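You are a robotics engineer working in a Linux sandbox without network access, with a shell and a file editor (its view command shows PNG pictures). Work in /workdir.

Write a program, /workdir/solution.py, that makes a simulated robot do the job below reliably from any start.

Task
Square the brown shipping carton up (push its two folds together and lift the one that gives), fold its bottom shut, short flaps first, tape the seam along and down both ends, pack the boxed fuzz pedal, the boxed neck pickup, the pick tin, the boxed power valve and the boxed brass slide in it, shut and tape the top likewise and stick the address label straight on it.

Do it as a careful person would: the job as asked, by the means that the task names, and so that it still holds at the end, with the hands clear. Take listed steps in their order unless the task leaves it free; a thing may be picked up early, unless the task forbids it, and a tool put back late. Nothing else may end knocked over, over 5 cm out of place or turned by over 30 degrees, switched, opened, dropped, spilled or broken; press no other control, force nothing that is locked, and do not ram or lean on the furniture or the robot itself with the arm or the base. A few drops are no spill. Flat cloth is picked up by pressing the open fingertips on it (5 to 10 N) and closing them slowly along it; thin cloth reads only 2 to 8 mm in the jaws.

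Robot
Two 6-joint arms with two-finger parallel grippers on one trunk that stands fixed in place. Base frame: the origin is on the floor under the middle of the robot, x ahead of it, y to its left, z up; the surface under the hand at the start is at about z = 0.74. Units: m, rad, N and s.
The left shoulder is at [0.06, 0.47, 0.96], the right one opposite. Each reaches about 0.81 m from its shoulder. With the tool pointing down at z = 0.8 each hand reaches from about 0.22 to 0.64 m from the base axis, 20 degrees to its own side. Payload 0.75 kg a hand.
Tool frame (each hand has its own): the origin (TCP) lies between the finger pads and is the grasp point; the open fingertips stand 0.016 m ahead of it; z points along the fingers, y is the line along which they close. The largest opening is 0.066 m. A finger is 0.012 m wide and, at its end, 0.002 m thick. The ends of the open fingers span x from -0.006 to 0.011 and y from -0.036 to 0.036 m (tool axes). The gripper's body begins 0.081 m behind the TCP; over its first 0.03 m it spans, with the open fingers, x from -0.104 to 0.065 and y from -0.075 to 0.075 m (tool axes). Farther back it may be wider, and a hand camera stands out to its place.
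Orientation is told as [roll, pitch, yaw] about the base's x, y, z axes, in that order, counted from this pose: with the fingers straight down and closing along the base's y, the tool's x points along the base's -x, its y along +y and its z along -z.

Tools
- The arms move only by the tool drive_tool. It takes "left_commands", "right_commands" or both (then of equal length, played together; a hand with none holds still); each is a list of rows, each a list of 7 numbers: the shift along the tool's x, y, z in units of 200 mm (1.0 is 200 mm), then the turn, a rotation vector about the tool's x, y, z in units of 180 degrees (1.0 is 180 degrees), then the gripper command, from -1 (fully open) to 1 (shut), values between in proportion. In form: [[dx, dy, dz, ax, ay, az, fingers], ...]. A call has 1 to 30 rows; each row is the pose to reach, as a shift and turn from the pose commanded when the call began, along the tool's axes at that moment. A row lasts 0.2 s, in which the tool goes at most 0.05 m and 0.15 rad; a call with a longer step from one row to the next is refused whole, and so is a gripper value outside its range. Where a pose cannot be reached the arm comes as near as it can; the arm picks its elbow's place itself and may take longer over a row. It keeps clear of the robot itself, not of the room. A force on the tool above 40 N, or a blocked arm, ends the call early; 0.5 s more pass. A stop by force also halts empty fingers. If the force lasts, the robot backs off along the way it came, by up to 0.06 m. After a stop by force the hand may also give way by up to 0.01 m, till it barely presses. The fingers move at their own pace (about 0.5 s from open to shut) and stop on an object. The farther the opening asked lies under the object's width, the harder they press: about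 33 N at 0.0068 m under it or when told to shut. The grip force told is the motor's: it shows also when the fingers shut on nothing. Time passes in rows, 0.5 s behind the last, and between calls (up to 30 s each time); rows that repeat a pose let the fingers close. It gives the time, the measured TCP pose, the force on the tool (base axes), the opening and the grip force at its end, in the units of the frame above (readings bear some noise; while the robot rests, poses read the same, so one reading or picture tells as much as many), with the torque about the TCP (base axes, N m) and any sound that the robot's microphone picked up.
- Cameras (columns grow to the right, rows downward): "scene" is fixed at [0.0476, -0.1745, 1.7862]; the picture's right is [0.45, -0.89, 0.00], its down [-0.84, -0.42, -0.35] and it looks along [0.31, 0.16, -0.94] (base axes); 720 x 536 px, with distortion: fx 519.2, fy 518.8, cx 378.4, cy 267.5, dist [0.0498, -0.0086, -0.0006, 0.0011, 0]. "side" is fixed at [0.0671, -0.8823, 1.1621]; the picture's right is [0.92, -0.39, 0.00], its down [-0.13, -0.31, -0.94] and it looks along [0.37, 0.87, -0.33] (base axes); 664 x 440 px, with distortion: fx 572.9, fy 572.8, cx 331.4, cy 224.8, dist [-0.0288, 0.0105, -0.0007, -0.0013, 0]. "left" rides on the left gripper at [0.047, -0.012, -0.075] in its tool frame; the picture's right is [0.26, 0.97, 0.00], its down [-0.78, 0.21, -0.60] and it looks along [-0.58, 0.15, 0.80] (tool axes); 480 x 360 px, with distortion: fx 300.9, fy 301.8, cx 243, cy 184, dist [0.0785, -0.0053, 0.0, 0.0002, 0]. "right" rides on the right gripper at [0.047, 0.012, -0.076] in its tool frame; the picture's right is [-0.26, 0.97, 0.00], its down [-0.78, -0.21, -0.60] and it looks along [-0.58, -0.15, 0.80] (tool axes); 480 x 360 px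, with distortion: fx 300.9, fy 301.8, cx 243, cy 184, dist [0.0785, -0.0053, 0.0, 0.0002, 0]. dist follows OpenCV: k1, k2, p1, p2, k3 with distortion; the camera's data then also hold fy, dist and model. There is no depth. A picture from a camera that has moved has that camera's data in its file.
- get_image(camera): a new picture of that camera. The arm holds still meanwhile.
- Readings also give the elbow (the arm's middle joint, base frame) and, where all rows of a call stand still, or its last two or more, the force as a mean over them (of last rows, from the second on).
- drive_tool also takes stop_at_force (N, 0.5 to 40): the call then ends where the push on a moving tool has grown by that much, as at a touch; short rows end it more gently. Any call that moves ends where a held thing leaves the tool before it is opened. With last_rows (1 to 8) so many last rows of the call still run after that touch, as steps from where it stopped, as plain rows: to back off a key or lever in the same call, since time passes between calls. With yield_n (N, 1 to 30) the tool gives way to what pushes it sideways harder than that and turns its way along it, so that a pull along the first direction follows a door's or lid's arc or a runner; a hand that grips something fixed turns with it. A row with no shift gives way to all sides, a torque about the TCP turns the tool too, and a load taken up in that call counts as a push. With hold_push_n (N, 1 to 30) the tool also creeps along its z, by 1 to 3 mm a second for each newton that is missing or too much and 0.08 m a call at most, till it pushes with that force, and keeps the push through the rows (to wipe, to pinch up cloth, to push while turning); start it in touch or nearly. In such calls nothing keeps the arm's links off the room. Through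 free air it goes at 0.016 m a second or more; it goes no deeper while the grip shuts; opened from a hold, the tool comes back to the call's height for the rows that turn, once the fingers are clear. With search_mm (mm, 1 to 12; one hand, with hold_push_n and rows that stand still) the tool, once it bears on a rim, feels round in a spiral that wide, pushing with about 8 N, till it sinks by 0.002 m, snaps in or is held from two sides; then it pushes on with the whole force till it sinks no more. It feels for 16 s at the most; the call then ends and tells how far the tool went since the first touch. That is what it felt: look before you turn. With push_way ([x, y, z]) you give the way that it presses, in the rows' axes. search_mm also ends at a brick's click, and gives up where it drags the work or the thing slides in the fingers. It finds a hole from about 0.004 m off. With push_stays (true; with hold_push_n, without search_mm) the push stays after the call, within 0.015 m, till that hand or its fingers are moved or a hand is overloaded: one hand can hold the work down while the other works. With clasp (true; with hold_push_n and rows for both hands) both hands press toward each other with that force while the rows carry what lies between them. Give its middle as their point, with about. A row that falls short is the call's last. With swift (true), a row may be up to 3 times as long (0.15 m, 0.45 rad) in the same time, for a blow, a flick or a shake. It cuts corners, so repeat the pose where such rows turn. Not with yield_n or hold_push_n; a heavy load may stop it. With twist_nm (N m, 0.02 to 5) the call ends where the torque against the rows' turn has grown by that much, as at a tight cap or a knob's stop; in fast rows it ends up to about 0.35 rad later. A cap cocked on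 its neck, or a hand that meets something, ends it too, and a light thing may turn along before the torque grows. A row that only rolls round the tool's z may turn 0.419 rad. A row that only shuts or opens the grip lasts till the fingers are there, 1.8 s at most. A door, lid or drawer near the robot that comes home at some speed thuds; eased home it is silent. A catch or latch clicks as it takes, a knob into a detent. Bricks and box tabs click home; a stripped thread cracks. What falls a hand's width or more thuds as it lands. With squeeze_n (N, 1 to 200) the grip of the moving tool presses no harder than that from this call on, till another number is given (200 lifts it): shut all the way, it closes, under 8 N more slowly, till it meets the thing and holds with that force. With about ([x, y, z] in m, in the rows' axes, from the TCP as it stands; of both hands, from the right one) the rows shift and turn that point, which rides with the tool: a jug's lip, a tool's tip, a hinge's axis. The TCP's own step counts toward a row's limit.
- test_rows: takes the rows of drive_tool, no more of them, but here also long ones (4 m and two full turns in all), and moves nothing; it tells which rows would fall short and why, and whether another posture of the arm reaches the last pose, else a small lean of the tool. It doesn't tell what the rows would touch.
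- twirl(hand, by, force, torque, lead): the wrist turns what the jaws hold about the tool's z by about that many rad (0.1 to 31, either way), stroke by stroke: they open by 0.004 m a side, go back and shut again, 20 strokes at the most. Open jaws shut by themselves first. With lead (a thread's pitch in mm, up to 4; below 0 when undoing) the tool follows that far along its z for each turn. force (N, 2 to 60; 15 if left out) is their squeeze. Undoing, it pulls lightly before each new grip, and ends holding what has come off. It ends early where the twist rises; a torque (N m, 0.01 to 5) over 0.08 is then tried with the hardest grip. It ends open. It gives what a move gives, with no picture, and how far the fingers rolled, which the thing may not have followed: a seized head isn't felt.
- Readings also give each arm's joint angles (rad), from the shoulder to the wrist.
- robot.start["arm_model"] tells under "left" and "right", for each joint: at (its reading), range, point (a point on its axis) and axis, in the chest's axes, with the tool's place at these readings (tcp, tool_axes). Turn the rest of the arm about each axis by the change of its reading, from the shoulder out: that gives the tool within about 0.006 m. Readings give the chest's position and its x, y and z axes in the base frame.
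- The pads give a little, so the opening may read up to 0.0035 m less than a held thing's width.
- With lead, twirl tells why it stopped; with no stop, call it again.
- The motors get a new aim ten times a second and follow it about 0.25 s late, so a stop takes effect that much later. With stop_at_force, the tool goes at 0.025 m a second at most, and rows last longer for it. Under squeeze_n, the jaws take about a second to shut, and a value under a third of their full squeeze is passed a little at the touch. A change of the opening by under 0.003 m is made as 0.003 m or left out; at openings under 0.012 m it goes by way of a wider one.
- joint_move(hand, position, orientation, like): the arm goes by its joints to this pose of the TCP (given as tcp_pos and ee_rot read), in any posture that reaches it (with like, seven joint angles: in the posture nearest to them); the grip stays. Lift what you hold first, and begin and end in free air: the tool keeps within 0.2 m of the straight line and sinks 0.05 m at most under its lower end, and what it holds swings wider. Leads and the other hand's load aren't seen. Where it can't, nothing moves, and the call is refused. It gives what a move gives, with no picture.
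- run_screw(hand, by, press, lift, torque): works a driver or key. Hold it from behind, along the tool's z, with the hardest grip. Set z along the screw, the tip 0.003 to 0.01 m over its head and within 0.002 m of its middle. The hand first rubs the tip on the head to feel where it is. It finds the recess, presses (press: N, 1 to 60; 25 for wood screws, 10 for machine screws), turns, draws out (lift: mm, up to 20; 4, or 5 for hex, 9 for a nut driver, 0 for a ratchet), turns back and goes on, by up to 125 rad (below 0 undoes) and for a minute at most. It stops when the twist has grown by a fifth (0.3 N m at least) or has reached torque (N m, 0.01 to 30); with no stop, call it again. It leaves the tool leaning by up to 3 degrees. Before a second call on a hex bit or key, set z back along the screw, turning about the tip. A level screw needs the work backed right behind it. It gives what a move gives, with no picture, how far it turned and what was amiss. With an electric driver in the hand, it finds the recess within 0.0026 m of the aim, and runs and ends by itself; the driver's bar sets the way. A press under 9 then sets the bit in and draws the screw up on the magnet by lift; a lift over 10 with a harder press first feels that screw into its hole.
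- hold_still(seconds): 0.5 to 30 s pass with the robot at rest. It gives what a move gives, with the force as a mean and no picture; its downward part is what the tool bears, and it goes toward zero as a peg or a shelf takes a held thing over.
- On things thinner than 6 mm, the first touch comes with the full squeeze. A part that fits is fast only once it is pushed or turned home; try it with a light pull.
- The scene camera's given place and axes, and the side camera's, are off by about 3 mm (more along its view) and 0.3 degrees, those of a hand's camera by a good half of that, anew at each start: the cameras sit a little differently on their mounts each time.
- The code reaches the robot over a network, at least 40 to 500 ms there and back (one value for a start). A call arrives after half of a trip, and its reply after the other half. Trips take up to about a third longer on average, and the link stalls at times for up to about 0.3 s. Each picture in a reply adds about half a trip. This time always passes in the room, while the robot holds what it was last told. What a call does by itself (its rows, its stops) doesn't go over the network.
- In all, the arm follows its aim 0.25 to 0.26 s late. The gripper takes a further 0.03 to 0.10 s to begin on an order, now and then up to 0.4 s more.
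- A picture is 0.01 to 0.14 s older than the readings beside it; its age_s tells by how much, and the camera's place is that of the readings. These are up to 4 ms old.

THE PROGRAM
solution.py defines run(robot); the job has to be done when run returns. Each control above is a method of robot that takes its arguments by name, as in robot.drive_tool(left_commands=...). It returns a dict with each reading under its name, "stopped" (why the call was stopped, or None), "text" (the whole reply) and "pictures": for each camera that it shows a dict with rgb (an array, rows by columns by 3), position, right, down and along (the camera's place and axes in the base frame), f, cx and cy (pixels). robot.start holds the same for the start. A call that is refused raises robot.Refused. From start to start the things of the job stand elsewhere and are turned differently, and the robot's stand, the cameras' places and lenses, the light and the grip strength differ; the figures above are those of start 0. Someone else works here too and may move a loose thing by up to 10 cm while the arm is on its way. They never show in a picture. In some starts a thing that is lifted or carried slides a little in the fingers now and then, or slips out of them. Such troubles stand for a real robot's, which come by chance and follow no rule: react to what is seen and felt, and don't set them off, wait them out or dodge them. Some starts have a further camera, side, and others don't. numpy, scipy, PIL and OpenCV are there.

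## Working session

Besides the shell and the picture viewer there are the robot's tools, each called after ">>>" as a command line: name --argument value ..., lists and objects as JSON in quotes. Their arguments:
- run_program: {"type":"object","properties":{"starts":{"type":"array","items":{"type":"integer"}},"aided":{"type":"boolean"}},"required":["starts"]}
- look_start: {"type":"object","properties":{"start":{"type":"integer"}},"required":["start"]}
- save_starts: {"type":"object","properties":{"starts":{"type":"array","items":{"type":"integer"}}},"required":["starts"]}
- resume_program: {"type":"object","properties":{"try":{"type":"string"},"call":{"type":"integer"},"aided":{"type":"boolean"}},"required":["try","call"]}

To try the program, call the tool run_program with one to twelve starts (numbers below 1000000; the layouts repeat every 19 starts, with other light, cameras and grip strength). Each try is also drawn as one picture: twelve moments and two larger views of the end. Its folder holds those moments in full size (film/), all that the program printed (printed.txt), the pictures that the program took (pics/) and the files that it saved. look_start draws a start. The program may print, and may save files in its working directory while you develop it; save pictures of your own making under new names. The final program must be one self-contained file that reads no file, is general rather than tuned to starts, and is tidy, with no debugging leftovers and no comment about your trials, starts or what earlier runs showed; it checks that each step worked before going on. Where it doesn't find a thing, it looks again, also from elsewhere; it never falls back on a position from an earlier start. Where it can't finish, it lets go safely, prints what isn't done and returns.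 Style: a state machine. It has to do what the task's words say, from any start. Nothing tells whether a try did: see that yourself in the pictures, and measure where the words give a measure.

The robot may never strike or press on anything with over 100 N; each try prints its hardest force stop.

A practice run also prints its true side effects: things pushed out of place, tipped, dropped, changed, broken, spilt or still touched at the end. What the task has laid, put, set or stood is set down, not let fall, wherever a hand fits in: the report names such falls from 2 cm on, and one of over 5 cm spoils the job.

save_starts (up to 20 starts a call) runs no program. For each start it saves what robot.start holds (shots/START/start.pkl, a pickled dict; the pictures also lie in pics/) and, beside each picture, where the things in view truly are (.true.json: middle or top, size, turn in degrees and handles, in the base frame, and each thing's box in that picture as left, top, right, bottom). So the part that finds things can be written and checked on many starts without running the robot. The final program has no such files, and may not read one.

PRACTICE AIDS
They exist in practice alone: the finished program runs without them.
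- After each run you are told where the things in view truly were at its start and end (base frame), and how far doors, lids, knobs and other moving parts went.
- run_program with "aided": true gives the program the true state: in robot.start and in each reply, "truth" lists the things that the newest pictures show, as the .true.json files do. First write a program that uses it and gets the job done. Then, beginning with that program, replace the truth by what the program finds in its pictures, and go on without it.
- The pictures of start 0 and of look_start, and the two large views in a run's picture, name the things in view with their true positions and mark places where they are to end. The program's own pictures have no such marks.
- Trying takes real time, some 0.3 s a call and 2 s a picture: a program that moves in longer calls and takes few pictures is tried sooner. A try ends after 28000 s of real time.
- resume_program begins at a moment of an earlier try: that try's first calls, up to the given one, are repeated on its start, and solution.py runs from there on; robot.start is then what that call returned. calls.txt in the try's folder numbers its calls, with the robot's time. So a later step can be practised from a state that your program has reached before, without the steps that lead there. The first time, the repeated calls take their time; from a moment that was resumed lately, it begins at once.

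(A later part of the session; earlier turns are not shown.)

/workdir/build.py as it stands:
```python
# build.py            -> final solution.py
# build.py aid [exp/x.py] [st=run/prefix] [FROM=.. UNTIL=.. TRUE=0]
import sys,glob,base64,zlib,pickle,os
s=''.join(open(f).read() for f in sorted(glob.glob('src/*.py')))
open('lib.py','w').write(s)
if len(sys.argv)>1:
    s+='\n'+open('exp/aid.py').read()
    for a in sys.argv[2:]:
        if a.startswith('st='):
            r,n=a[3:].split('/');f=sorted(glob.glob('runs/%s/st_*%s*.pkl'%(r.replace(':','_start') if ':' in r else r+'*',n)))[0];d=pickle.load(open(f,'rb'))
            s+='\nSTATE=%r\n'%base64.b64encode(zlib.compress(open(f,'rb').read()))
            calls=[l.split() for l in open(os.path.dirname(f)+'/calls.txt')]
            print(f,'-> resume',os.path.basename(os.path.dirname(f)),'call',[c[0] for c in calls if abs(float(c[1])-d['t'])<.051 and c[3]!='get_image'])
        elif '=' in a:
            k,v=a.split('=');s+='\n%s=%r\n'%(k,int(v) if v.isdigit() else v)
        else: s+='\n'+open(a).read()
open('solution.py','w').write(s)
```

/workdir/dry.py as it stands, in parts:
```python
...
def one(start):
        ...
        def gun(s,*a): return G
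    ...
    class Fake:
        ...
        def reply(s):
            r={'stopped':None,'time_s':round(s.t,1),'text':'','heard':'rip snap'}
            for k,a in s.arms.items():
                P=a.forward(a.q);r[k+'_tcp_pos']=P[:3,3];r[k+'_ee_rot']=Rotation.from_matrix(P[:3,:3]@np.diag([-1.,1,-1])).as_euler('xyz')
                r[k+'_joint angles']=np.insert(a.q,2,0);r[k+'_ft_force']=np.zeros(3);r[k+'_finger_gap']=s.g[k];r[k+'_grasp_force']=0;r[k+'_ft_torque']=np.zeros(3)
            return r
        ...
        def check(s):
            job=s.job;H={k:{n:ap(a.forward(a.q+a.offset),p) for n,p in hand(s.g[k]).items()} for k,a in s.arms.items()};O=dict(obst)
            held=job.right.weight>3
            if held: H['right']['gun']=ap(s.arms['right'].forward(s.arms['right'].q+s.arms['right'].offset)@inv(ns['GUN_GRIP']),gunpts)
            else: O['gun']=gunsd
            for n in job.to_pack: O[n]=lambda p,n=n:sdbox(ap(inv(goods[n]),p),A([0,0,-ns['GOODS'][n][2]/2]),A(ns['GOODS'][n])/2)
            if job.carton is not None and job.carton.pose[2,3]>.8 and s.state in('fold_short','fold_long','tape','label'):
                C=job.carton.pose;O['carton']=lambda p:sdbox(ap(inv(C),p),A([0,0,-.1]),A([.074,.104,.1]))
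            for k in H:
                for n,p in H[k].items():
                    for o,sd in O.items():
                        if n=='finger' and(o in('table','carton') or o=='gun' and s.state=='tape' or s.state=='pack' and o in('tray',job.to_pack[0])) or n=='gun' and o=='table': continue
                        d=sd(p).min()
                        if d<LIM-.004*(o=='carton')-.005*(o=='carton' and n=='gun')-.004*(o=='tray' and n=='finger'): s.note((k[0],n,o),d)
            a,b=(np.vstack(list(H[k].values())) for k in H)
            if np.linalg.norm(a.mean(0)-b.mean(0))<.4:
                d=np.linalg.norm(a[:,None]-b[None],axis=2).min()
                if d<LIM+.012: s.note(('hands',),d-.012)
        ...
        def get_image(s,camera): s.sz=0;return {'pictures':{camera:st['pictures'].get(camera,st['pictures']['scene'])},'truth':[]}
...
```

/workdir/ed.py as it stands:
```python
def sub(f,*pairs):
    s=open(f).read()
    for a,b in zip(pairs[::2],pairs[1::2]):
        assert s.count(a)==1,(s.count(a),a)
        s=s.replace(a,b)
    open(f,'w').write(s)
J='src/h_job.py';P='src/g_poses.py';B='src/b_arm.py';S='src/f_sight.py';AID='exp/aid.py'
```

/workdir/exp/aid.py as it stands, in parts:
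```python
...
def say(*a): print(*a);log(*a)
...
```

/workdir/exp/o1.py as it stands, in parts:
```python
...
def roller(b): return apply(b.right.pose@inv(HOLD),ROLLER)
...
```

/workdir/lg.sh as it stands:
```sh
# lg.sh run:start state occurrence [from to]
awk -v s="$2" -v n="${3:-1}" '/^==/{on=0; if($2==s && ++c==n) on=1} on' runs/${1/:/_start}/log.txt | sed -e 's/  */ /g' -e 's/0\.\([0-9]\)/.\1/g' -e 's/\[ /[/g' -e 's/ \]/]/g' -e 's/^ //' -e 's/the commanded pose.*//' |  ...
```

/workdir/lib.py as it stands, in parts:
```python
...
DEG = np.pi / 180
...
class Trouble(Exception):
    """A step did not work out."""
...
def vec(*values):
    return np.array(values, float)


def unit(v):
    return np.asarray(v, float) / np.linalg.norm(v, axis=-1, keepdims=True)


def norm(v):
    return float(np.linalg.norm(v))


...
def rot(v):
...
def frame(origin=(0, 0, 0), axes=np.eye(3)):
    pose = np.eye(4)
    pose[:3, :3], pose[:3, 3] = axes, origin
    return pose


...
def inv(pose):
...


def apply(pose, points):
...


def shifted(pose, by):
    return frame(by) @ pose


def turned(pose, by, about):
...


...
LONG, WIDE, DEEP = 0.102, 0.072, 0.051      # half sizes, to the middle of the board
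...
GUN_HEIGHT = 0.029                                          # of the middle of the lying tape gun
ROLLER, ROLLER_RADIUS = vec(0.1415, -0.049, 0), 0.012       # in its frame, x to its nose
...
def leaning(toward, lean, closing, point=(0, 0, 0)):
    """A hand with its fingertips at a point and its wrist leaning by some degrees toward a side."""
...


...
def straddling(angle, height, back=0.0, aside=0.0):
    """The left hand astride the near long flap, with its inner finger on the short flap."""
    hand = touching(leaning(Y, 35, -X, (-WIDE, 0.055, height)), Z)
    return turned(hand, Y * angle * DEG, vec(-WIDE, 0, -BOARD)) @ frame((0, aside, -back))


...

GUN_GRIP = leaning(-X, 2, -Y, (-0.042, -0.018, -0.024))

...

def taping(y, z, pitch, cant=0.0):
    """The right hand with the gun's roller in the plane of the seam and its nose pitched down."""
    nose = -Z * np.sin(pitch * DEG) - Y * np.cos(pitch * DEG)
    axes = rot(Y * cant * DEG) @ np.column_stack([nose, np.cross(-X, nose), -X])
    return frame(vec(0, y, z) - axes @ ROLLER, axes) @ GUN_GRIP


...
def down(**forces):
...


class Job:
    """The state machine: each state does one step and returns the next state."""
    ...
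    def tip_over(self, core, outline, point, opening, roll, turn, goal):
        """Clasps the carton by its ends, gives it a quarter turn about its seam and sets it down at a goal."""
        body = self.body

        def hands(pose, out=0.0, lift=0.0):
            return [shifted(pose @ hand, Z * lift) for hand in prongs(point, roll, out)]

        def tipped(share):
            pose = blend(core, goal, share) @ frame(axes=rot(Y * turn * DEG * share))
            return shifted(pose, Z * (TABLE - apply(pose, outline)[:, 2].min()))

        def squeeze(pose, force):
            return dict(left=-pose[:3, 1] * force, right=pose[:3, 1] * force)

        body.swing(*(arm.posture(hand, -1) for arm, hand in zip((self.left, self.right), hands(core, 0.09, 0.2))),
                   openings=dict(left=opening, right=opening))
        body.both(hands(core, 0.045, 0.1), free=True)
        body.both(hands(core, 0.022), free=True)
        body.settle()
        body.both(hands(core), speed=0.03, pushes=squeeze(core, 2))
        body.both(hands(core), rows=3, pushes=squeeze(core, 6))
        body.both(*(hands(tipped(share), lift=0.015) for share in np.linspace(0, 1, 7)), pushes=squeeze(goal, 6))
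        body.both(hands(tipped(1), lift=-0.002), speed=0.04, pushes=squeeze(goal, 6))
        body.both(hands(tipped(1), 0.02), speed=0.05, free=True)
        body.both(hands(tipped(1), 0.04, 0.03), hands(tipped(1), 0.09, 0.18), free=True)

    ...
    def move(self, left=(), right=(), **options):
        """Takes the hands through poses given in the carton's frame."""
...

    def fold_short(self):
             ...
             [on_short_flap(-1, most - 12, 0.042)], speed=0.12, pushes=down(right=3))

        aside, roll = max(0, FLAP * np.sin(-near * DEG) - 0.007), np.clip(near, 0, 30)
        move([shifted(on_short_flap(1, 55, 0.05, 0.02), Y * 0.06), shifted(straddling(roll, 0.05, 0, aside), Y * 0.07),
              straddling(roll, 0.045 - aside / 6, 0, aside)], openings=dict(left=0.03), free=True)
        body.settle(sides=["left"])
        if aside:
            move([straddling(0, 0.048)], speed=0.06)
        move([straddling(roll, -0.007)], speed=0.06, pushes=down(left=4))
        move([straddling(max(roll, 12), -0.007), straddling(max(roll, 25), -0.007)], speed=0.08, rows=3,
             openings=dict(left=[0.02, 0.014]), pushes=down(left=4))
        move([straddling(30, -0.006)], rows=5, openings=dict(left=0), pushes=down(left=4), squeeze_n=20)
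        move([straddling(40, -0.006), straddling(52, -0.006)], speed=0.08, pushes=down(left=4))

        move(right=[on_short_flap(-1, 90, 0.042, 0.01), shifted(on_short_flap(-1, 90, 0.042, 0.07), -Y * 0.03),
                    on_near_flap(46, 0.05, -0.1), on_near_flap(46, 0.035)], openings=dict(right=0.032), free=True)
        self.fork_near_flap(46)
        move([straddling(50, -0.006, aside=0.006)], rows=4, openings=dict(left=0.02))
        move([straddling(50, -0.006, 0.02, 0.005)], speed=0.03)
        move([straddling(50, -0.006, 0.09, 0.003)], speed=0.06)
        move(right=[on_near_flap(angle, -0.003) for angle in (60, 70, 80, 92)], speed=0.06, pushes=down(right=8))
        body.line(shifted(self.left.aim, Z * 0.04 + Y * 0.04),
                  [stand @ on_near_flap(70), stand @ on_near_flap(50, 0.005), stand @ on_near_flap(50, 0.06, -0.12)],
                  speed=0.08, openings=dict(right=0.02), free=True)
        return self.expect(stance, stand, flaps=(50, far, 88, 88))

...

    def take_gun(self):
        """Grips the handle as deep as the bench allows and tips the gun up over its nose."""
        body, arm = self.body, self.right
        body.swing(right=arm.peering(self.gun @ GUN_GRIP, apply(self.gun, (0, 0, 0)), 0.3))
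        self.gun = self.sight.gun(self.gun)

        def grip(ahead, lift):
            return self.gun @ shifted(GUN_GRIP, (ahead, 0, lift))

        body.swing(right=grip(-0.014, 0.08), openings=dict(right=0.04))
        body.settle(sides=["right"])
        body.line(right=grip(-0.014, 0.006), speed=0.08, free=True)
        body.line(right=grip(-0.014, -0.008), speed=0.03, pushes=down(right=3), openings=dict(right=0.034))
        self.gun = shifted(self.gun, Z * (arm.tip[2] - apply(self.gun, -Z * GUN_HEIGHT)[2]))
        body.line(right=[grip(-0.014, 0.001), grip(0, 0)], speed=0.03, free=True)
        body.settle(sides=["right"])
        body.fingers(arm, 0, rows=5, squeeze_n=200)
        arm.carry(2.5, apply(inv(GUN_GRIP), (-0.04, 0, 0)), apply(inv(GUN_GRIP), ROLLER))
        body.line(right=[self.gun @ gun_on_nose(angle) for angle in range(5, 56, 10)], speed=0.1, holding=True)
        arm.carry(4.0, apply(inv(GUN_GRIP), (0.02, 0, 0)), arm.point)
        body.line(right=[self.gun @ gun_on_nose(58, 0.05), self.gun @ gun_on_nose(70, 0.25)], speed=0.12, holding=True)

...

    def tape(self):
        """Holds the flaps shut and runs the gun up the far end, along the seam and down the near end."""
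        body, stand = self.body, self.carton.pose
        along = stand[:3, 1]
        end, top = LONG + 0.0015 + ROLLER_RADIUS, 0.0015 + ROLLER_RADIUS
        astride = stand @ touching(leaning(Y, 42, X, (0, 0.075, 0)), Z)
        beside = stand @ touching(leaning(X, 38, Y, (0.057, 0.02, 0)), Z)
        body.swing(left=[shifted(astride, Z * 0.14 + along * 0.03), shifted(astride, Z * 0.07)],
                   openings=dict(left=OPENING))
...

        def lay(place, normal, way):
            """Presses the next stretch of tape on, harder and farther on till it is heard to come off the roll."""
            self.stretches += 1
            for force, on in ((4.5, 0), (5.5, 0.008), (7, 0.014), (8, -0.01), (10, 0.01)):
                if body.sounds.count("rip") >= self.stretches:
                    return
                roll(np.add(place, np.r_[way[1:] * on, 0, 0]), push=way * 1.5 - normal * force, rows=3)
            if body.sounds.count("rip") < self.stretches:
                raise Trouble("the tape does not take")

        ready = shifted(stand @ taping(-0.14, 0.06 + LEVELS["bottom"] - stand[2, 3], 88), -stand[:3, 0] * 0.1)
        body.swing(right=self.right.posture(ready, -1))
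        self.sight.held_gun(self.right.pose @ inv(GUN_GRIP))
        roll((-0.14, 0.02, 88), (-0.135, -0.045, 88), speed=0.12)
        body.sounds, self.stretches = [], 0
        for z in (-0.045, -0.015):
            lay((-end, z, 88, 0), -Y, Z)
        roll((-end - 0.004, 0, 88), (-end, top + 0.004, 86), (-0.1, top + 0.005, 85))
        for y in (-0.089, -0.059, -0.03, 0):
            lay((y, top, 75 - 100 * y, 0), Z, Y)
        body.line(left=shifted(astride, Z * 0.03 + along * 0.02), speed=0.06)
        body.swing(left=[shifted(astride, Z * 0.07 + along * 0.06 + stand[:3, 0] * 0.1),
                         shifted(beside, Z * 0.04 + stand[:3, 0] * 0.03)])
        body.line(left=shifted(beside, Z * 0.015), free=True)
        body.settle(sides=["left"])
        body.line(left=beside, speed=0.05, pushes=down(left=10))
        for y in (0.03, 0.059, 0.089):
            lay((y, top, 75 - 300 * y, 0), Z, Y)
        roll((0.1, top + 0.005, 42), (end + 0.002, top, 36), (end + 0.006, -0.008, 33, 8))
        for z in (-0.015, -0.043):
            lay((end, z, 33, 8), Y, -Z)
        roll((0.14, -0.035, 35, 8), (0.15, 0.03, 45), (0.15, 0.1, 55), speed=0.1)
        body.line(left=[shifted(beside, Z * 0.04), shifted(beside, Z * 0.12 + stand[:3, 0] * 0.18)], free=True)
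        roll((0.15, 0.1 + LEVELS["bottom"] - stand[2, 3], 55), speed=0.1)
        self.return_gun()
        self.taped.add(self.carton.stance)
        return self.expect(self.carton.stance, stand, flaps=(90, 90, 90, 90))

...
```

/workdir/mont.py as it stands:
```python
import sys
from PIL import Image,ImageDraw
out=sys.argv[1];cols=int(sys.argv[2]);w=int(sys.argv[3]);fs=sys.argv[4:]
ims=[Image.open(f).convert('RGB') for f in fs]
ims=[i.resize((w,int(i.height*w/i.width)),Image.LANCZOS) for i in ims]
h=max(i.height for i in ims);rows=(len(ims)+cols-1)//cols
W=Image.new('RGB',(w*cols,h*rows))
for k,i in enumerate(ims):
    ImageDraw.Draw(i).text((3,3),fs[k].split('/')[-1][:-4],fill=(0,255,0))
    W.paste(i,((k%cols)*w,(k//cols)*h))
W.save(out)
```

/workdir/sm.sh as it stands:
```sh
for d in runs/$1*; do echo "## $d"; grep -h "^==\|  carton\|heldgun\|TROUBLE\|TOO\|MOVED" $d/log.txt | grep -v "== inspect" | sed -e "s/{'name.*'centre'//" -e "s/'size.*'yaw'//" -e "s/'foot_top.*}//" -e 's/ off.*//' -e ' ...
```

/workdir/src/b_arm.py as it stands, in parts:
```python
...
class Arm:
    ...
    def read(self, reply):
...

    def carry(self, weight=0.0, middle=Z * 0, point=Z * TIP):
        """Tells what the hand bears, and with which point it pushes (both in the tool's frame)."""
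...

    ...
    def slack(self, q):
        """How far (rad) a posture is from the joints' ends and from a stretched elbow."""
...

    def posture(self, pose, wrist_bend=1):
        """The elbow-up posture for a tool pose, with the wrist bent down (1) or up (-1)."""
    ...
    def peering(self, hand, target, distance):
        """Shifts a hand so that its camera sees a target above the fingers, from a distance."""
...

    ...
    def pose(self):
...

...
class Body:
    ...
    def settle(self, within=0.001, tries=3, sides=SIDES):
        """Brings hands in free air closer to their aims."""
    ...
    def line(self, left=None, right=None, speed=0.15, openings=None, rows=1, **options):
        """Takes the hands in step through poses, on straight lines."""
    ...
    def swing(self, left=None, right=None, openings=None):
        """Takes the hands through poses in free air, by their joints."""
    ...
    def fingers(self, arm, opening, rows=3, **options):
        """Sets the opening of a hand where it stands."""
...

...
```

```bash
cd /workdir; cat > /tmp/e.py <<'E'
from ed import *
s=open(P).read()
a=s.index('GUN_GRIP =');b=s.index('def taping(')
s=s[:a]+'''GUN_GRIP = leaning(-X, 0, -Y, (-0.055, -0.018, -0.026))


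def gun_tipped(roll, more=0.0):
    """The right hand with the gun rolled onto the edge of its side plate, and tipped on over its roller."""
    toward = vec(0.45, -0.89, 0)
    corner = ROLLER + toward * ROLLER_RADIUS - Z * GUN_HEIGHT
    hand = turned(GUN_GRIP, vec(1, -0.11, 0) * roll * DEG, corner)
    return turned(hand, np.cross(Z, toward) * more * DEG, corner)


'''+s[b:]
open(P,'w').write(s)
s=open(J).read()
a=s.index('    def take_gun(self):');b=s.index('    def tape(self):')
s=s[:a]+'''    def gun_way(self):
        """The hand's poses from the grip till the gun is so steep that it cannot droop, and a posture above."""
        arm = self.right
        for roll in range(9, 26, 2):
            q = arm.posture(self.gun @ gun_tipped(roll), -1)
            if q is not None and q[3] < 0 and arm.slack(q) > 0.03:
                way = [self.gun @ gun_tipped(roll, more) for more in np.linspace(0, 53 - roll, 6)]
                return way, np.r_[arm.posture(way[-1], -1)[0] / 2, -0.1, 1.65, -1.9, -1.35, 0.1]
        raise Trouble("the tape gun is out of reach")

    def take_gun(self):
        """Grips the handle as deep as the bench allows and tips the gun up over its nose."""
        body, arm = self.body, self.right
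        body.swing(right=arm.posture(arm.peering(self.gun @ gun_tipped(20), self.gun[:3, 3], 0.3), -1))
        self.gun = self.sight.gun(self.gun)
        way, above = self.gun_way()
        body.line(right=way[0] @ frame((0, 0, -0.07)), openings=dict(right=0.04), free=True)
        body.settle(sides=["right"])
        body.line(right=way[0], speed=0.08, free=True)
        body.settle(sides=["right"])
        body.fingers(arm, 0, rows=5, squeeze_n=200)
        arm.carry(2.5, apply(inv(GUN_GRIP), (-0.055, 0, 0)), apply(inv(GUN_GRIP), ROLLER))
        body.line(right=way[1:], speed=0.1, holding=True)
        arm.carry(4.0, apply(inv(GUN_GRIP), (0.02, 0, 0)), arm.point)
        body.swing(right=above)

    def return_gun(self):
        body, arm = self.body, self.right
        way, above = self.gun_way()
        low = arm.posture(way[-1], -1)
        body.swing(right=[above, low + (above - low) * 0.12])
        body.line(right=way[-1], speed=0.06)
        arm.carry(2.5, apply(inv(GUN_GRIP), (-0.055, 0, 0)), arm.point)
        body.line(right=way[-2::-1], speed=0.1)
        arm.carry()
        body.fingers(arm, 0.04, rows=4)
        body.line(right=shifted(way[0] @ frame((0, 0, -0.08)), Z * 0.02), speed=0.1, free=True)
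        body.swing(right=above)

'''+s[b:]
a=s.index('        def lay(place, normal, way):');b=s.index('        ready = shifted(')
s=s[:a]+'''        def lay(normal, way, *places):
            """Presses stretches of tape on one face, each harder and harder till it is heard to come off the roll."""
            for place in places:
                self.stretches += 1
                for force, on in ((5.5, 0), (6.5, 0), (7.5, 0.009), (7.5, -0.009), (9, 0), (0, 0)):
                    if body.sounds.count("rip") >= self.stretches:
                        break
                    if not force:
                        raise Trouble("the tape does not take")
                    off = way * on + normal * proud[tuple(normal)]
                    roll(np.add(place, (*off[1:], 0, 0)), push=way * 1.5 - normal * force, rows=3)
                    proud[tuple(normal)] += np.clip(self.right.miss @ stand[:3, :3] @ normal, -0.008, 0.008)

        proud = collections.defaultdict(float)
'''+s[b:]
open(J,'w').write(s)
sub(J,'''        for z in (-0.045, -0.015):
            lay((-end, z, 88, 0), -Y, Z)
        roll((-end - 0.004, 0, 88), (-end, top + 0.004, 86), (-0.1, top + 0.005, 85))
        for y in (-0.089, -0.059, -0.03, 0):
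            lay((y, top, 75 - 100 * y, 0), Z, Y)
''','''        lay(-Y, Z, (-end, -0.045, 88, 0), (-end, -0.015, 88, 0))
        roll((-end - 0.008, 0, 88), (-end - 0.004, top + 0.024, 86), (-0.087, top + 0.024, 84), speed=0.08)
        lay(Z, Y, *((y, top, 75 - 100 * y, 0) for y in (-0.087, -0.058, -0.029, 0)))
''','''        for y in (0.03, 0.059, 0.089):
            lay((y, top, 75 - 300 * y, 0), Z, Y)
        roll((0.1, top + 0.005, 42), (end + 0.002, top, 36), (end + 0.006, -0.008, 33, 8))
        for z in (-0.015, -0.043):
            lay((end, z, 33, 8), Y, -Z)
''','''        lay(Z, Y, *((y, top, 75 - 300 * y, 0) for y in (0.029, 0.058, 0.087)))
        roll((0.1, top + 0.014, 42), (end + 0.012, top + 0.01, 36), (end + 0.012, -0.01, 33, 8), speed=0.08)
        lay(Y, -Z, (end, -0.015, 33, 8), (end, -0.044, 33, 8))
''','''        move([straddling(roll, -0.007)], speed=0.06, pushes=down(left=4))
        move([straddling(max(roll, 12), -0.007), straddling(max(roll, 25), -0.007)], speed=0.08, rows=3,
             openings=dict(left=[0.02, 0.014]), pushes=down(left=4))
        move([straddling(30, -0.006)], rows=5, openings=dict(left=0), pushes=down(left=4), squeeze_n=20)
        move([straddling(40, -0.006), straddling(52, -0.006)], speed=0.08, pushes=down(left=4))
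''','''        move([straddling(roll, -0.007)], speed=0.06, pushes=down(left=4))
        move([straddling(max(roll, 12), -0.007), straddling(max(roll, 25), -0.002)], speed=0.08, rows=3,
             openings=dict(left=[0.02, 0.014]), pushes=down(left=3))
        move([straddling(30, -0.001)], rows=5, openings=dict(left=0), pushes=down(left=3), squeeze_n=20)
        move([straddling(40, -0.001), straddling(52, -0.001)], speed=0.08, pushes=down(left=4))
''','''        move([straddling(50, -0.006, aside=0.006)], rows=4, openings=dict(left=0.02))
        move([straddling(50, -0.006, 0.02, 0.005)], speed=0.03)
        move([straddling(50, -0.006, 0.09, 0.003)], speed=0.06)
''','''        move([straddling(50, -0.001, 0, 0.005)], rows=4, openings=dict(left=0.02))
        move([straddling(50, -0.001, 0.04, -0.005)], speed=0.03, openings=dict(left=[0.04]))
        move([straddling(50, -0.001, 0.09, -0.008)], speed=0.08)
''','''pushes=squeeze(core, 6))''','''pushes=squeeze(core, 8))''','''for share in np.linspace(0, 1, 7)), pushes=squeeze(goal, 6))''','''for share in np.linspace(0, 1, 7)), pushes=squeeze(goal, 8))''')
E
python3 /tmp/e.py; python3 build.py aid; sed -i "s/ or n=='gun' and o=='table': continue/: continue/; s/if d<LIM-.004\*(o=='carton')/if d<LIM-.009*(n=='gun' and o=='table')-.004*(o=='carton')/" dry.py; python3 dry.py 0 2 4 8 13 16 2>&1 | cut -c1-250
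```

```text
start 0 [0.33  0.322] dry ok: 697 s, 311 calls
    square r-finger-gun 2@817
    fold_short l-rail-carton -5@958
    tape r-d405-platform 4@1036
    set_upright l-cam-slide 6@876
    fold_shortT l-rail-carton -5@958
    tapeT r-d405-platform 4@1036
    labelT r-finger-feeder -0@1163; hands 1@1188
start 2 [0.38  0.222] dry ok: 702 s, 314 calls
    fold_short l-rail-carton -5@958
    fold_shortT l-rail-carton -5@958
    labelT r-finger-feeder -0@1163; hands 1@1188
start 4 [0.48  0.322] dry ok: 702 s, 313 calls
    fold_short l-rail-carton -5@958
    set_upright r-rail-gun 4@873
    fold_shortT l-rail-carton -5@958
    labelT r-finger-feeder -0@1163; hands 1@1188
start 8 [0.43  0.422] dry ok: 711 s, 311 calls
    fold_short l-rail-carton -5@958
    set_upright r-rail-gun 4@873; r-cam-gun 1@877
    fold_shortT l-rail-carton -5@958
    labelT r-finger-feeder -0@1163; hands 1@1188
start 13 [0.43  0.222] dry ok: 702 s, 314 calls
    fold_short l-rail-carton -5@958
    fold_shortT l-rail-carton -5@958
    labelT r-finger-feeder -0@1163; hands 1@1188
start 16 [0.33  0.372] dry ok: 700 s, 311 calls
    centre l-q4 17@795
    fold_short l-rail-carton -5@958
    tape r-d405-platform 4@1036
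    set_upright r-rail-gun 4@873
    fold_shortT l-rail-carton -5@958
    tapeT r-d405-platform 4@1036
    labelT r-finger-feeder -0@1163; hands 1@1188
795 body.both(on_top(flat), speed=0.05, rows=4, pushes=down(left=4, right=4))
817 body.both(apart(0.01, -0.003), speed=0.03)
873 body.both(hands(core), speed=0.03, pushes=squeeze(core, 2))
876 body.both(hands(tipped(1), lift=-0.002), speed=0.04, pushes=squeeze(goal, 6))
877 body.both(hands(tipped(1), 0.02), speed=0.05, free=True)
958 move([straddling(40, -0.001), straddling(52, -0.001)], speed=0.08, pushes=down(left=4))
1036 body.line(right=way[-2::-1], speed=0.1)
1163 body.line(right=label @ under_label(0, 0.036), speed=0.03)
1188 body.line(right=shifted(hand, Z * 0.007), rows=4, openings=dict(right=[0.016]))
```

```bash
cd /workdir; python3 - <<'E'
from ed import *
sub(P,'leaning(-X, 0, -Y, (-0.055, -0.018, -0.026))','leaning(X, 5, -Y, (-0.057, -0.018, -0.026))','leaning(Y, 35, -X, (-WIDE, 0.055, height))','leaning(Y, 39, -X, (-WIDE, 0.056, height))')
sub(J,'for roll in range(9, 26, 2):','for roll in range(7, 26, 2):')
E
python3 build.py aid; SRC=0 python3 dry.py $(seq 0 18) 2>&1 | grep -v "labelT r-finger-feeder -0@1163; hands 1@1188" | cut -c1-200 | paste -sd' ' | sed -e 's/  */ /g' -e 's/start/\nstart/g' -e 's/dry ok: //g'
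```

```text
start 0 [0.33 0.322] 697 s, 311 calls square r-finger-gun 2@817 fold_short l-rail-carton -2@958 set_upright l-cam-slide 6@876 fold_shortT l-rail-carton -2@958 
start 1 [0.43 0.272] 703 s, 313 calls fold_short l-rail-carton -2@958 fold_shortT l-rail-carton -2@958 
start 2 [0.38 0.222] 701 s, 312 calls fold_short l-rail-carton -2@958 fold_shortT l-rail-carton -2@958 
start 3 [0.43 0.322] 699 s, 311 calls fold_short l-rail-carton -2@958 set_upright r-rail-gun 4@873 fold_shortT l-rail-carton -2@958 
start 4 [0.48 0.322] 701 s, 311 calls fold_short l-rail-carton -2@958 set_upright r-rail-gun 4@873 fold_shortT l-rail-carton -2@958 
start 5 [0.33 0.372] 700 s, 310 calls fold_short l-rail-carton -2@958 set_upright r-rail-gun 4@873 fold_shortT l-rail-carton -2@958 
start 6 [0.33 0.372] 699 s, 310 calls fold_short l-rail-carton -2@958 set_upright r-rail-gun 4@873 fold_shortT l-rail-carton -2@958 
start 7 [0.43 0.272] 702 s, 313 calls fold_short l-rail-carton -2@958 fold_shortT l-rail-carton -2@958 
start 8 [0.43 0.422] 711 s, 311 calls fold_short l-rail-carton -2@958 set_upright r-rail-gun 4@873; r-cam-gun 1@877 fold_shortT l-rail-carton -2@958 
start 9 [0.33 0.272] 703 s, 313 calls centre r-finger-gun 0@795 fold_short l-rail-carton -2@958 fold_shortT l-rail-carton -2@958 
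start 10 [0.43 0.372] 699 s, 311 calls fold_short l-rail-carton -2@958 set_upright r-rail-gun 4@873 fold_shortT l-rail-carton -2@958 
start 11 [0.43 0.272] 701 s, 313 calls fold_short l-rail-carton -2@958 fold_shortT l-rail-carton -2@958 
start 12 [0.33 0.272] 703 s, 313 calls fold_short l-rail-carton -2@958 fold_shortT l-rail-carton -2@958 
start 13 [0.43 0.222] 701 s, 312 calls fold_short l-rail-carton -2@958 fold_shortT l-rail-carton -2@958 
start 14 [0.43 0.322] 700 s, 311 calls fold_short l-rail-carton -2@958 set_upright r-rail-gun 4@873 fold_shortT l-rail-carton -2@958 
start 15 [0.33 0.272] 702 s, 313 calls fold_short l-rail-carton -2@958 fold_shortT l-rail-carton -2@958 
start 16 [0.33 0.372] 700 s, 310 calls centre l-q4 17@795 fold_short l-rail-carton -2@958 set_upright r-rail-gun 4@873 fold_shortT l-rail-carton -2@958 
start 17 [0.43 0.422] 711 s, 311 calls fold_short l-rail-carton -2@958 set_upright r-rail-gun 4@873 fold_shortT l-rail-carton -2@958 
start 18 [0.43 0.422] 711 s, 311 calls fold_short l-rail-carton -2@958 set_upright r-rail-gun 4@873 fold_shortT l-rail-carton -2@958
```

```bash
cd /workdir; python3 build.py aid st=073:0/_tape.pkl UNTIL="turn_back" 2>&1 | tail -1; python3 build.py aid st=073:0/2533_tape UNTIL="turn_back"; SRC=0 python3 dry.py 0
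```

```text
IndexError: list index out of range
runs/073_start0/st_02533_tape.pkl -> resume 073_start0 call ['160']
start 0 [0.33  0.322] dry ok: 84 s, 35 calls
```

>>> resume_program --try "073_start0" --call 160 --aided true

```text
start 0: the program ran to its end; ended at 297 s after 27 calls; force stops 0; side effects: mo carton back bottom is still touched; mo carton front bottom is still touched; mo gun is still touched; picture: runs/075_start0/film.png
truly, at the start (base frame, m): brown shipping carton middle [0.329, 0.079, 0.742], turned -97.0 degrees; boxed fuzz pedal middle [0.415, 0.357, 0.768], turned -88.0 degrees; brown shipping carton inside top [0.285, 0.085, 0.813], turned -97.0 degrees; boxed neck pickup middle [0.332, 0.362, 0.759], turned -93.0 degrees; pick tin middle [0.25, 0.372, 0.754], turned -85.0 degrees; boxed power valve middle [0.395, 0.259, 0.762], turned 1.0 degrees; boxed brass slide middle [0.265, 0.27, 0.759], turned -4.0 degrees; address label middle [0.262, -0.4, 0.815], turned -90.0 degrees; label feeder middle [0.3, -0.4, 0.777], turned -90.0 degrees; blue tour t-shirt middle [0.541, -0.537, 0.786], its own corners (two of the hem, then the upper outer ends) [[0.584, -0.438, 0.742], [0.565, -0.47, 0.741], [0.502, -0.44, 0.771], [0.515, -0.441, 0.744]], the middle of its top edge [0.52, -0.595, 0.819], 12% lying open; order tray middle [0.33, 0.322, 0.746], turned -90.0 degrees; red tape gun middle [0.328, -0.246, 0.769], turned 6.0 degrees; patch plug middle [0.448, 0.466, 0.75], turned -90.0 degrees; patch plug middle [0.448, 0.506, 0.75], turned -90.0 degrees; brown shipping carton left bottom flap middle [0.251, 0.119, 0.748], turned to 0.0 degrees (shut 90.0, open 0.0); brown shipping carton left wall middle [0.333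, 0.109, 0.748], turned to 2.0 degrees (shut 90.0, open 0.0)
truly, at the end (base frame, m): brown shipping carton middle [0.347, -0.066, 0.861], turned -23.0 degrees; boxed fuzz pedal middle [0.415, 0.357, 0.768], turned -88.0 degrees; brown shipping carton inside top [0.375, 0.0, 0.906], turned -23.0 degrees; boxed neck pickup middle [0.332, 0.362, 0.759], turned -93.0 degrees; pick tin middle [0.25, 0.372, 0.754], turned -85.0 degrees; boxed power valve middle [0.395, 0.259, 0.762], turned 1.0 degrees; boxed brass slide middle [0.265, 0.27, 0.759], turned -4.0 degrees; address label middle [0.262, -0.4, 0.815], turned -90.0 degrees; brown shipping carton left bottom flap middle [0.316, 0.024, 0.908], turned to 90.0 degrees (shut 90.0, open 0.0); brown shipping carton left wall middle [0.284, 0.039, 0.861], turned to 87.2 degrees (shut 90.0, open 0.0); red tape gun middle [0.469, 0.019, 1.01], turned 80.0 degrees; brown shipping carton front bottom flap middle [0.361, -0.033, 0.912], turned to 90.3 degrees (shut 90.0, open 0.0); brown shipping carton back bottom flap middle [0.395, 0.031, 0.912], turned to 90.3 degrees (shut 90.0, open 0.0); brown shipping carton left top flap middle [0.284, 0.039, 0.779], turned to 0.0 degrees (shut 90.0, open 0.0); brown shipping carton right bottom flap middle [0.439, -0.025, 0.908], turned to 90.0 degrees (shut 90.0, open 0.0); brown shipping carton front top flap middle [0.347, -0.065, 0.775], turned to 1.7 degrees (shut 90.0, open 0.0)
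truly, parts that move: brown shipping carton left bottom flap turns from 90 (shut) to 0 (open) degrees: 0 at the start, 0 to 111.1 on the way, 90 at the end; brown shipping carton left wall turns from 90 (shut) to 0 (open) degrees: 2 at the start, 2 to 135 on the way, 87.2 at the end; brown shipping carton left top flap turns from 90 (shut) to 0 (open) degrees: 0 at the start, 0 to 0 on the way, 0 at the end; brown shipping carton back top flap turns from 90 (shut) to 0 (open) degrees: 0 at the start, -0.9 to 1.6 on the way, -0.6 at the end; brown shipping carton front top flap turns from 90 (shut) to 0 (open) degrees: 0 at the start, -1.1 to 2.4 on the way, 1.7 at the end; brown shipping carton right wall turns from 90 (shut) to 0 (open) degrees: 2 at the start, 2 to 135 on the way, 87.2 at the end; brown shipping carton back wall turns from 90 (shut) to 0 (open) degrees: 178 at the start, 45 to 178 on the way, 92.8 at the end; brown shipping carton front bottom flap turns from 90 (shut) to 0 (open) degrees: 0 at the start, 0 to 90.3 on the way, 90.3 at the end
TROUBLE the tape does not take [('tape', 1079), ('lay', 1068)]
  @ 27  backB=90 backW=93 frontB=90 frontT=2 leftB=90 leftW=87 rightB=90 | [0.347, -0.066, 0.861] -23.0 90
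```

```bash
cd /workdir; bash lg.sh 075:0 tape 1; grep -h heldgun runs/075*/log.txt | sed -e "s/{'name.*'centre'//" -e "s/'size.*'yaw'//" | cut -c1-330; ls runs/075_start0/film runs/075_start0/pics | paste -sd' '
```

```text
== 253.3
1 tape:1049 | l[.312 .028 .986] e[2 -2 0] F[0 -1 3] g.0659 
2 tape:1051 | l[.31 .029 .985] e[1 0 -1] F[1 -5 0] g.0659 
3 tape:1051 | l[.309 .03 .986] e[0 1 0] F[1 -4 0] g.0659 
4 tape:1052 | l[.31 .029 .918] e[1 0 2] F[-2 0 15] g.0399 
5 take_gun:1016 | r[.434 -.296 .941] e[0 4 1] F[0 0 2] g.0657 
6 take_gun:1016 | r[.417 -.32 .93] e[1 3 3] F[0 0 2] g.0657 
gun -.246, .769] 6.0 0
9 take_gun:1019 | r[.281 -.277 .817] e[2 1 2] F[2 0 2] g.0396 
10 take_gun:1020 | r[.278 -.279 .814] e[-1 0 0] F[0 0 1] g.0396 
11 take_gun:1021 | r[.275 -.27 .747] e[2 0 1] F[0 1 2] g.0396 
12 take_gun:1022 | r[.271 -.271 .744] e[-2 -1 -1] F[0 -1 1] g.0396 
13 take_gun:1022 | r[.273 -.27 .745] e[0 1 0] F[3 2 -3] g.0396 
14 take_gun:1023 | r[.274 -.271 .745] e[0 -1 0] F[2 1 -1] g.0223 
15 take_gun:1025 | r[.296 -.306 .834] e[0 0 -2] F[-3 0 -1] g.0220 
16 take_gun:1027 | r[.433 -.263 1.198] e[0 -2 -6] F[2 1 -6] g.0217 
17 tape:1075 | r[.5 -.132 1.17] e[0 0 -2] F[0 -1 -2] g.0217 
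heldgun 'red tape gun', 'centre': [.518, -.124, 1.118], 'size': [.307, .125, .058], 'yaw': 63.0, 'tilt': 122, 'foot_top_z': [.969, 1.267], 'handles': 
20 tape:1077 | r[.538 -.039 1.062] e[3 -1 -5] F[2 1 -2] g.0217 
21 lay:1070 | r[.501 -.011 1.06] e[-16 20 -6] F[7 4 -7] g.0217 
22 lay:1070 | r[.491 -.006 1.063] e[-19 22 -4] F[6 5 -6] g.0217 
23 lay:1070 | r[.481 -.001 1.072] e[-21 24 -4] F[6 5 -7] g.0217 
24 lay:1070 | r[.473 .002 1.058] e[-22 23 0] F[2 0 -1] g.0217 
25 lay:1070 | r[.46 .01 1.063] e[-27 28 -3] F[6 5 -7] g.0217 
TROUBLE tape does not take [('tape', 1079), ('lay', 1068)]
@ backB=90 backW=93 frontB=90 frontT=2 leftB=90 leftW=87 rightB=90 | [.347, -.066, .861] -23.0 90
  heldgun : [0.518, -0.124, 1.118], : 63.0, 'tilt': 122, 'foot_top_z': [0.969, 1.267], 'handles': [[0.48, -0.162, 1.197]]} [ 0.508 -0.165  1.113]
runs/075_start0/film: 00_0s.png 01_20s.png 02_48s.png 03_64s.png 04_81s.png 05_106s.png 06_130s.png 07_167s.png 08_198s.png 09_232s.png 10_283s.png 11_297s.png  runs/075_start0/pics: 200_scene.json 200_scene.png 201_right.json 201_right.png 212_scene.json 212_scene.png 213_right.json 213_right.png 220_scene.json 220_scene.png 221_side.json 221_side.png
```

```bash
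cd /workdir; cat > exp/w1.py <<'E'
def gunat(job,tag):
    R=job.body.robot;R.T={};R.get_image('right')
    if 'red tape gun' not in R.T: R.get_image('scene')
    o=R.T.get('red tape gun')
    if not o: return say(tag,'unseen')
    G=job.right.pose@inv(GUN_GRIP);c=apply(inv(G),o['centre']);h=apply(inv(G),o['handles'][0]);d=unit(h-c)
    say('%s tilt %d exp %.0f | centre'%(tag,o['tilt'],np.arccos(G[2,2])/DEG),(c*1e3).round(),'handle',(h*1e3).round(),'droop %.1f twist %.1f gap %.4f'%(np.arcsin(d[2])/DEG,np.arctan2(-d[1],-d[0])/DEG,job.right.opening))
def trials(self):
    body, arm = self.body, self.right
    body.swing(right=arm.posture(arm.peering(self.gun @ gun_tipped(20), self.gun[:3, 3], 0.3), -1))
    self.gun = self.sight.gun(self.gun)
    way, above = self.gun_way()
    body.line(right=way[0] @ frame((0, 0, -0.07)), openings=dict(right=0.04), free=True)
    body.settle(sides=["right"])
    body.line(right=way[0], speed=0.08, free=True)
    body.settle(sides=["right"])
    gunat(self,'open')
    body.fingers(arm, 0, rows=5, squeeze_n=200)
    gunat(self,'shut');say(body.reply['right_grasp_force'])
    arm.carry(2.5, apply(inv(GUN_GRIP), (-0.055, 0, 0)), apply(inv(GUN_GRIP), ROLLER))
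    for w in way[1::2]:
        body.line(right=w, speed=0.1, holding=True);gunat(self,'way')
    arm.carry(4.0, apply(inv(GUN_GRIP), (0.02, 0, 0)), arm.point)
    low=arm.aim_q
    for t in (.1,.25,.5,1):
        body.swing(right=low+(above-low)*t);gunat(self,'up %s'%t)
Job.trials=trials
E
python3 build.py aid exp/w1.py st=073:0/2533_tape FROM=trials; python3 mont.py v/a.png 3 480 runs/075_start0/pics/201_right.png runs/075_start0/pics/213_right.png runs/075_start0/pics/221_side.png
```

```text
runs/073_start0/st_02533_tape.pkl -> resume 073_start0 call ['160']
```

>>> resume_program --try "073_start0" --call 160 --aided true

```text
start 0: the program ran to its end; ended at 284 s after 28 calls; force stops 0; side effects: mo gun is still touched; picture: runs/076_start0/film.png
truly, at the start (base frame, m): brown shipping carton middle [0.329, 0.079, 0.742], turned -97.0 degrees; boxed fuzz pedal middle [0.415, 0.357, 0.768], turned -88.0 degrees; brown shipping carton inside top [0.285, 0.085, 0.813], turned -97.0 degrees; boxed neck pickup middle [0.332, 0.362, 0.759], turned -93.0 degrees; pick tin middle [0.25, 0.372, 0.754], turned -85.0 degrees; boxed power valve middle [0.395, 0.259, 0.762], turned 1.0 degrees; boxed brass slide middle [0.265, 0.27, 0.759], turned -4.0 degrees; address label middle [0.262, -0.4, 0.815], turned -90.0 degrees; label feeder middle [0.3, -0.4, 0.777], turned -90.0 degrees; blue tour t-shirt middle [0.541, -0.537, 0.786], its own corners (two of the hem, then the upper outer ends) [[0.584, -0.438, 0.742], [0.565, -0.47, 0.741], [0.502, -0.44, 0.771], [0.515, -0.441, 0.744]], the middle of its top edge [0.52, -0.595, 0.819], 12% lying open; order tray middle [0.33, 0.322, 0.746], turned -90.0 degrees; red tape gun middle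 [0.328, -0.246, 0.769], turned 6.0 degrees; patch plug middle [0.448, 0.466, 0.75], turned -90.0 degrees; patch plug middle [0.448, 0.506, 0.75], turned -90.0 degrees; brown shipping carton left bottom flap middle [0.251, 0.119, 0.748], turned to 0.0 degrees (shut 90.0, open 0.0); brown shipping carton left wall middle [0.333, 0.109, 0.748], turned to 2.0 degrees (shut 90.0, open 0.0)
truly, at the end (base frame, m): brown shipping carton middle [0.347, -0.065, 0.861], turned -23.0 degrees; boxed fuzz pedal middle [0.415, 0.357, 0.768], turned -88.0 degrees; brown shipping carton inside top [0.375, 0.001, 0.906], turned -23.0 degrees; boxed neck pickup middle [0.332, 0.362, 0.759], turned -93.0 degrees; pick tin middle [0.25, 0.372, 0.754], turned -85.0 degrees; boxed power valve middle [0.395, 0.259, 0.762], turned 1.0 degrees; boxed brass slide middle [0.265, 0.27, 0.759], turned -4.0 degrees; address label middle [0.262, -0.4, 0.815], turned -90.0 degrees; red tape gun middle [0.485, -0.267, 1.222], turned -2.0 degrees; brown shipping carton back bottom flap middle [0.399, 0.042, 0.938], turned to 44.4 degrees (shut 90.0, open 0.0); brown shipping carton left bottom flap middle [0.316, 0.024, 0.909], turned to 88.7 degrees (shut 90.0, open 0.0); brown shipping carton back wall middle [0.409, 0.064, 0.861], turned to 92.8 degrees (shut 90.0, open 0.0); brown shipping carton left wall middle [0.284, 0.04, 0.861], turned to 87.2 degrees (shut 90.0, open 0.0); brown shipping carton front bottom flap middle [0.358, -0.039, 0.934], turned to 52.4 degrees (shut 90.0, open 0.0); brown shipping carton right bottom flap middle [0.44, -0.025, 0.909], turned to 88.5 degrees (shut 90.0, open 0.0); order tray middle [0.33, 0.322, 0.746], turned -90.0 degrees
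truly, parts that move: brown shipping carton left bottom flap turns from 90 (shut) to 0 (open) degrees: 0 at the start, 0 to 88.7 on the way, 88.7 at the end; brown shipping carton left wall turns from 90 (shut) to 0 (open) degrees: 2 at the start, 2 to 87.2 on the way, 87.2 at the end; brown shipping carton front bottom flap turns from 90 (shut) to 0 (open) degrees: 52.4 at the start, 52.4 to 52.4 on the way, 52.4 at the end; brown shipping carton back bottom flap turns from 90 (shut) to 0 (open) degrees: 44.4 at the start, 44.4 to 44.4 on the way, 44.4 at the end; brown shipping carton right bottom flap turns from 90 (shut) to 0 (open) degrees: 88.5 at the start, 88.5 to 88.5 on the way, 88.5 at the end; brown shipping carton back wall turns from 90 (shut) to 0 (open) degrees: 92.8 at the start, 92.8 to 92.8 on the way, 92.8 at the end; brown shipping carton right wall turns from 90 (shut) to 0 (open) degrees: 87.2 at the start, 87.2 to 87.2 on the way, 87.2 at the end; brown shipping carton front top flap turns from 90 (shut) to 0 (open) degrees: 0.8 at the start, 0.8 to 0.8 on the way, 0.8 at the end
open tilt 0 exp 7 | centre [ 1.  3. -6.] handle [-93. -15.  -2.] droop 1.9 twist 11.0 gap 0.0396
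shut tilt 0 exp 7 | centre [-0.  3. -5.] handle [-93. -14.  -2.] droop 1.9 twist 10.6 gap 0.0223
33.0
way tilt 10 exp 15 | centre [-1.  4. -6.] handle [-93. -13.  -2.] droop 2.6 twist 10.8 gap 0.0221
way tilt 29 exp 34 | centre [-2.  5. -9.] handle [-96. -13.  -4.] droop 3.1 twist 10.9 gap 0.0220
way tilt 48 exp 52 | centre [ -2.   6. -12.] handle [-96. -13.  -4.] droop 4.3 twist 11.0 gap 0.0218
up 0.1 tilt 56 exp 51 | centre [ -1.   5. -21.] handle [-91. -13.   3.] droop 15.2 twist 11.0 gap 0.0218
up 0.25 tilt 55 exp 51 | centre [ -2.   5. -23.] handle [-91. -12.   2.] droop 15.3 twist 10.7 gap 0.0217
up 0.5 tilt 57 exp 55 | centre [ -3.   5. -26.] handle [-93. -13.   1.] droop 16.2 twist 10.9 gap 0.0217
up 1 tilt 70 exp 71 | centre [ -7.   3. -29.] handle [-97. -14.  -2.] droop 16.7 twist 11.1 gap 0.0217
```

View /workdir/v/a.png

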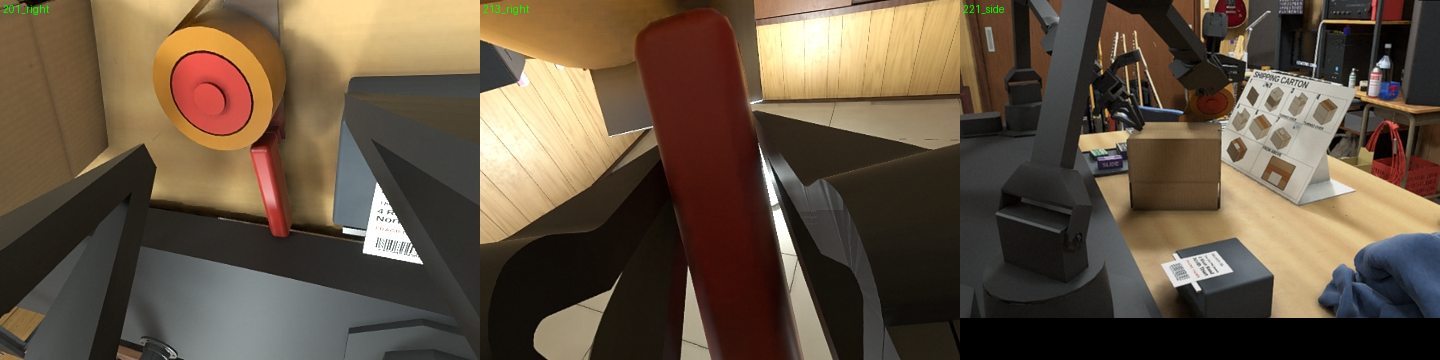

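```bash
cd /workdir; cat > /tmp/e.py <<'E'
from ed import *
s=open(P).read()
a=s.index('GUN_GRIP =');b=s.index('def taping(')
s=s[:a]+'''GUN_GRIP = leaning(X, 4, -Y, (-0.047, -0.018, -0.023))


def gun_on_nose(share):
    """The tape gun on its way from lying flat (0) to standing on its roller (1), so that it cannot droop."""
    axes = rot(-Z * 18 * DEG * share ** 2) @ rot(Y * 45 * DEG * share ** 0.8) @ rot(X * 74 * DEG * share ** 1.2)
    rim = ROLLER - Z * GUN_HEIGHT
    return frame(rim - axes @ rim + Z * (ROLLER_RADIUS - 0.003) * norm(axes[2, :2]), axes)


'''+s[b:]
open(P,'w').write(s)
s=open(J).read()
a=s.index('    def gun_way(self):');b=s.index('    def tape(self):')
s=s[:a]+'''    def gun_way(self):
        """The hand's poses from the grip, leaning as little as its wrist allows, up to where the gun is in the air."""
        for roll in range(6, 26, 2):
            grip = turned(GUN_GRIP, X * roll * DEG, GUN_GRIP[:3, 3] * (1, 1, 0))
            q = self.right.posture(self.gun @ grip, -1)
            if q is not None and q[3] < 0 and self.right.slack(q) > 0.02:
                way = [self.gun @ gun_on_nose(share) @ grip for share in (0, 0.1, 0.25, 0.4, 0.6, 0.8, 1)]
                return way + [shifted(turned(way[-1], -Z * 10 * DEG, way[-1][:3, 3]), Z * 0.22)]
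        raise Trouble("the tape gun is out of reach")

    def take_gun(self):
        """Grips the handle as deep as the bench allows and tips the gun up over its nose."""
        body, arm = self.body, self.right
        looking = turned(self.gun @ GUN_GRIP, X * 20 * DEG, Z * 0)
        body.swing(right=arm.posture(arm.peering(looking, self.gun[:3, 3], 0.3), -1))
        self.gun = self.sight.gun(self.gun)
        way = self.gun_way()
        body.line(right=way[0] @ frame((0, 0, -0.07)), openings=dict(right=0.04), free=True)
        body.settle(sides=["right"])
        body.line(right=way[0], speed=0.08, free=True)
        body.settle(sides=["right"])
        body.fingers(arm, 0, rows=5, squeeze_n=200)
        arm.carry(2.5, apply(inv(GUN_GRIP), (-0.047, 0, 0)), apply(inv(GUN_GRIP), ROLLER))
        body.line(right=way[1:-1], speed=0.1, holding=True)
        arm.carry(4.5, apply(inv(GUN_GRIP), (0.02, 0, 0)), arm.point)
        body.line(right=way[-1], speed=0.12, holding=True)

    def return_gun(self):
        body, arm, way = self.body, self.right, self.gun_way()
        body.line(right=[way[-1], shifted(way[-2], Z * 0.02)], speed=0.12)
        body.line(right=way[-2], speed=0.05)
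        arm.carry(2.5, apply(inv(GUN_GRIP), (-0.047, 0, 0)), arm.point)
        body.line(right=way[-3::-1], speed=0.1)
        arm.carry()
        body.fingers(arm, 0.04, rows=4)
        body.line(right=[way[0] @ frame((0, 0, -back)) for back in (0.02, 0.2)], speed=0.1, free=True)

'''+s[b:]
open(J,'w').write(s)
sub(J,'''        body.swing(right=self.right.posture(ready, -1))
''','''        body.line(right=ready, speed=0.12, holding=True)
''')
E
python3 /tmp/e.py; python3 build.py aid; SRC=1 python3 dry.py 0 2 4 8 13 16 9 2>&1 | grep -v "labelT\|fold_short" | cut -c1-250
```

```text
start 0 [0.33  0.322] dry ok: 698 s, 310 calls
    square r-finger-gun 2@816
    tape r-slack- 5@1037
    set_upright l-cam-slide 6@875
    tapeT r-slack- 5@1037
start 2 [0.38  0.222] dry ok: 704 s, 312 calls
    tape r-slack- -10@1037
    tapeT r-slack- -10@1037
start 4 [0.48  0.322] dry ok: 706 s, 311 calls
    tape r-slack- -5@1037
    set_upright r-rail-gun 4@872
    tapeT r-slack- -5@1037
start 8 [0.43  0.422] dry ok: 714 s, 311 calls
    tape r-slack- 1@1037
    set_upright r-rail-gun 4@872; r-cam-gun 1@876
    tapeT r-slack- 1@1037
start 13 [0.43  0.222] dry ok: 707 s, 314 calls
    tape r-slack- -13@1037
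    tapeT r-slack- -13@1037
start 16 [0.33  0.372] dry ok: 701 s, 310 calls
    centre l-q4 17@794
    tape r-slack- 6@1037
    set_upright r-rail-gun 4@872
    tapeT r-slack- 6@1037
start 9 [0.33  0.272] dry ok: 704 s, 311 calls
    centre r-finger-gun 0@794
    tape r-slack- 1@1037
    tapeT r-slack- 1@1037
794 body.both(on_top(flat), speed=0.05, rows=4, pushes=down(left=4, right=4))
816 body.both(apart(0.01, -0.003), speed=0.03)
872 body.both(hands(core), speed=0.03, pushes=squeeze(core, 2))
875 body.both(hands(tipped(1), lift=-0.002), speed=0.04, pushes=squeeze(goal, 6))
876 body.both(hands(tipped(1), 0.02), speed=0.05, free=True)
957 move([straddling(40, -0.001), straddling(52, -0.001)], speed=0.08, pushes=down(left=4))
1037 body.line(right=[way[0] @ frame((0, 0, -back)) for back in (0.02, 0.2)], speed=0.1, free=T
1160 body.line(right=label @ under_label(0, 0.036), speed=0.03)
1185 body.line(right=shifted(hand, Z * 0.007), rows=4, openings=dict(right=[0.016]))
```

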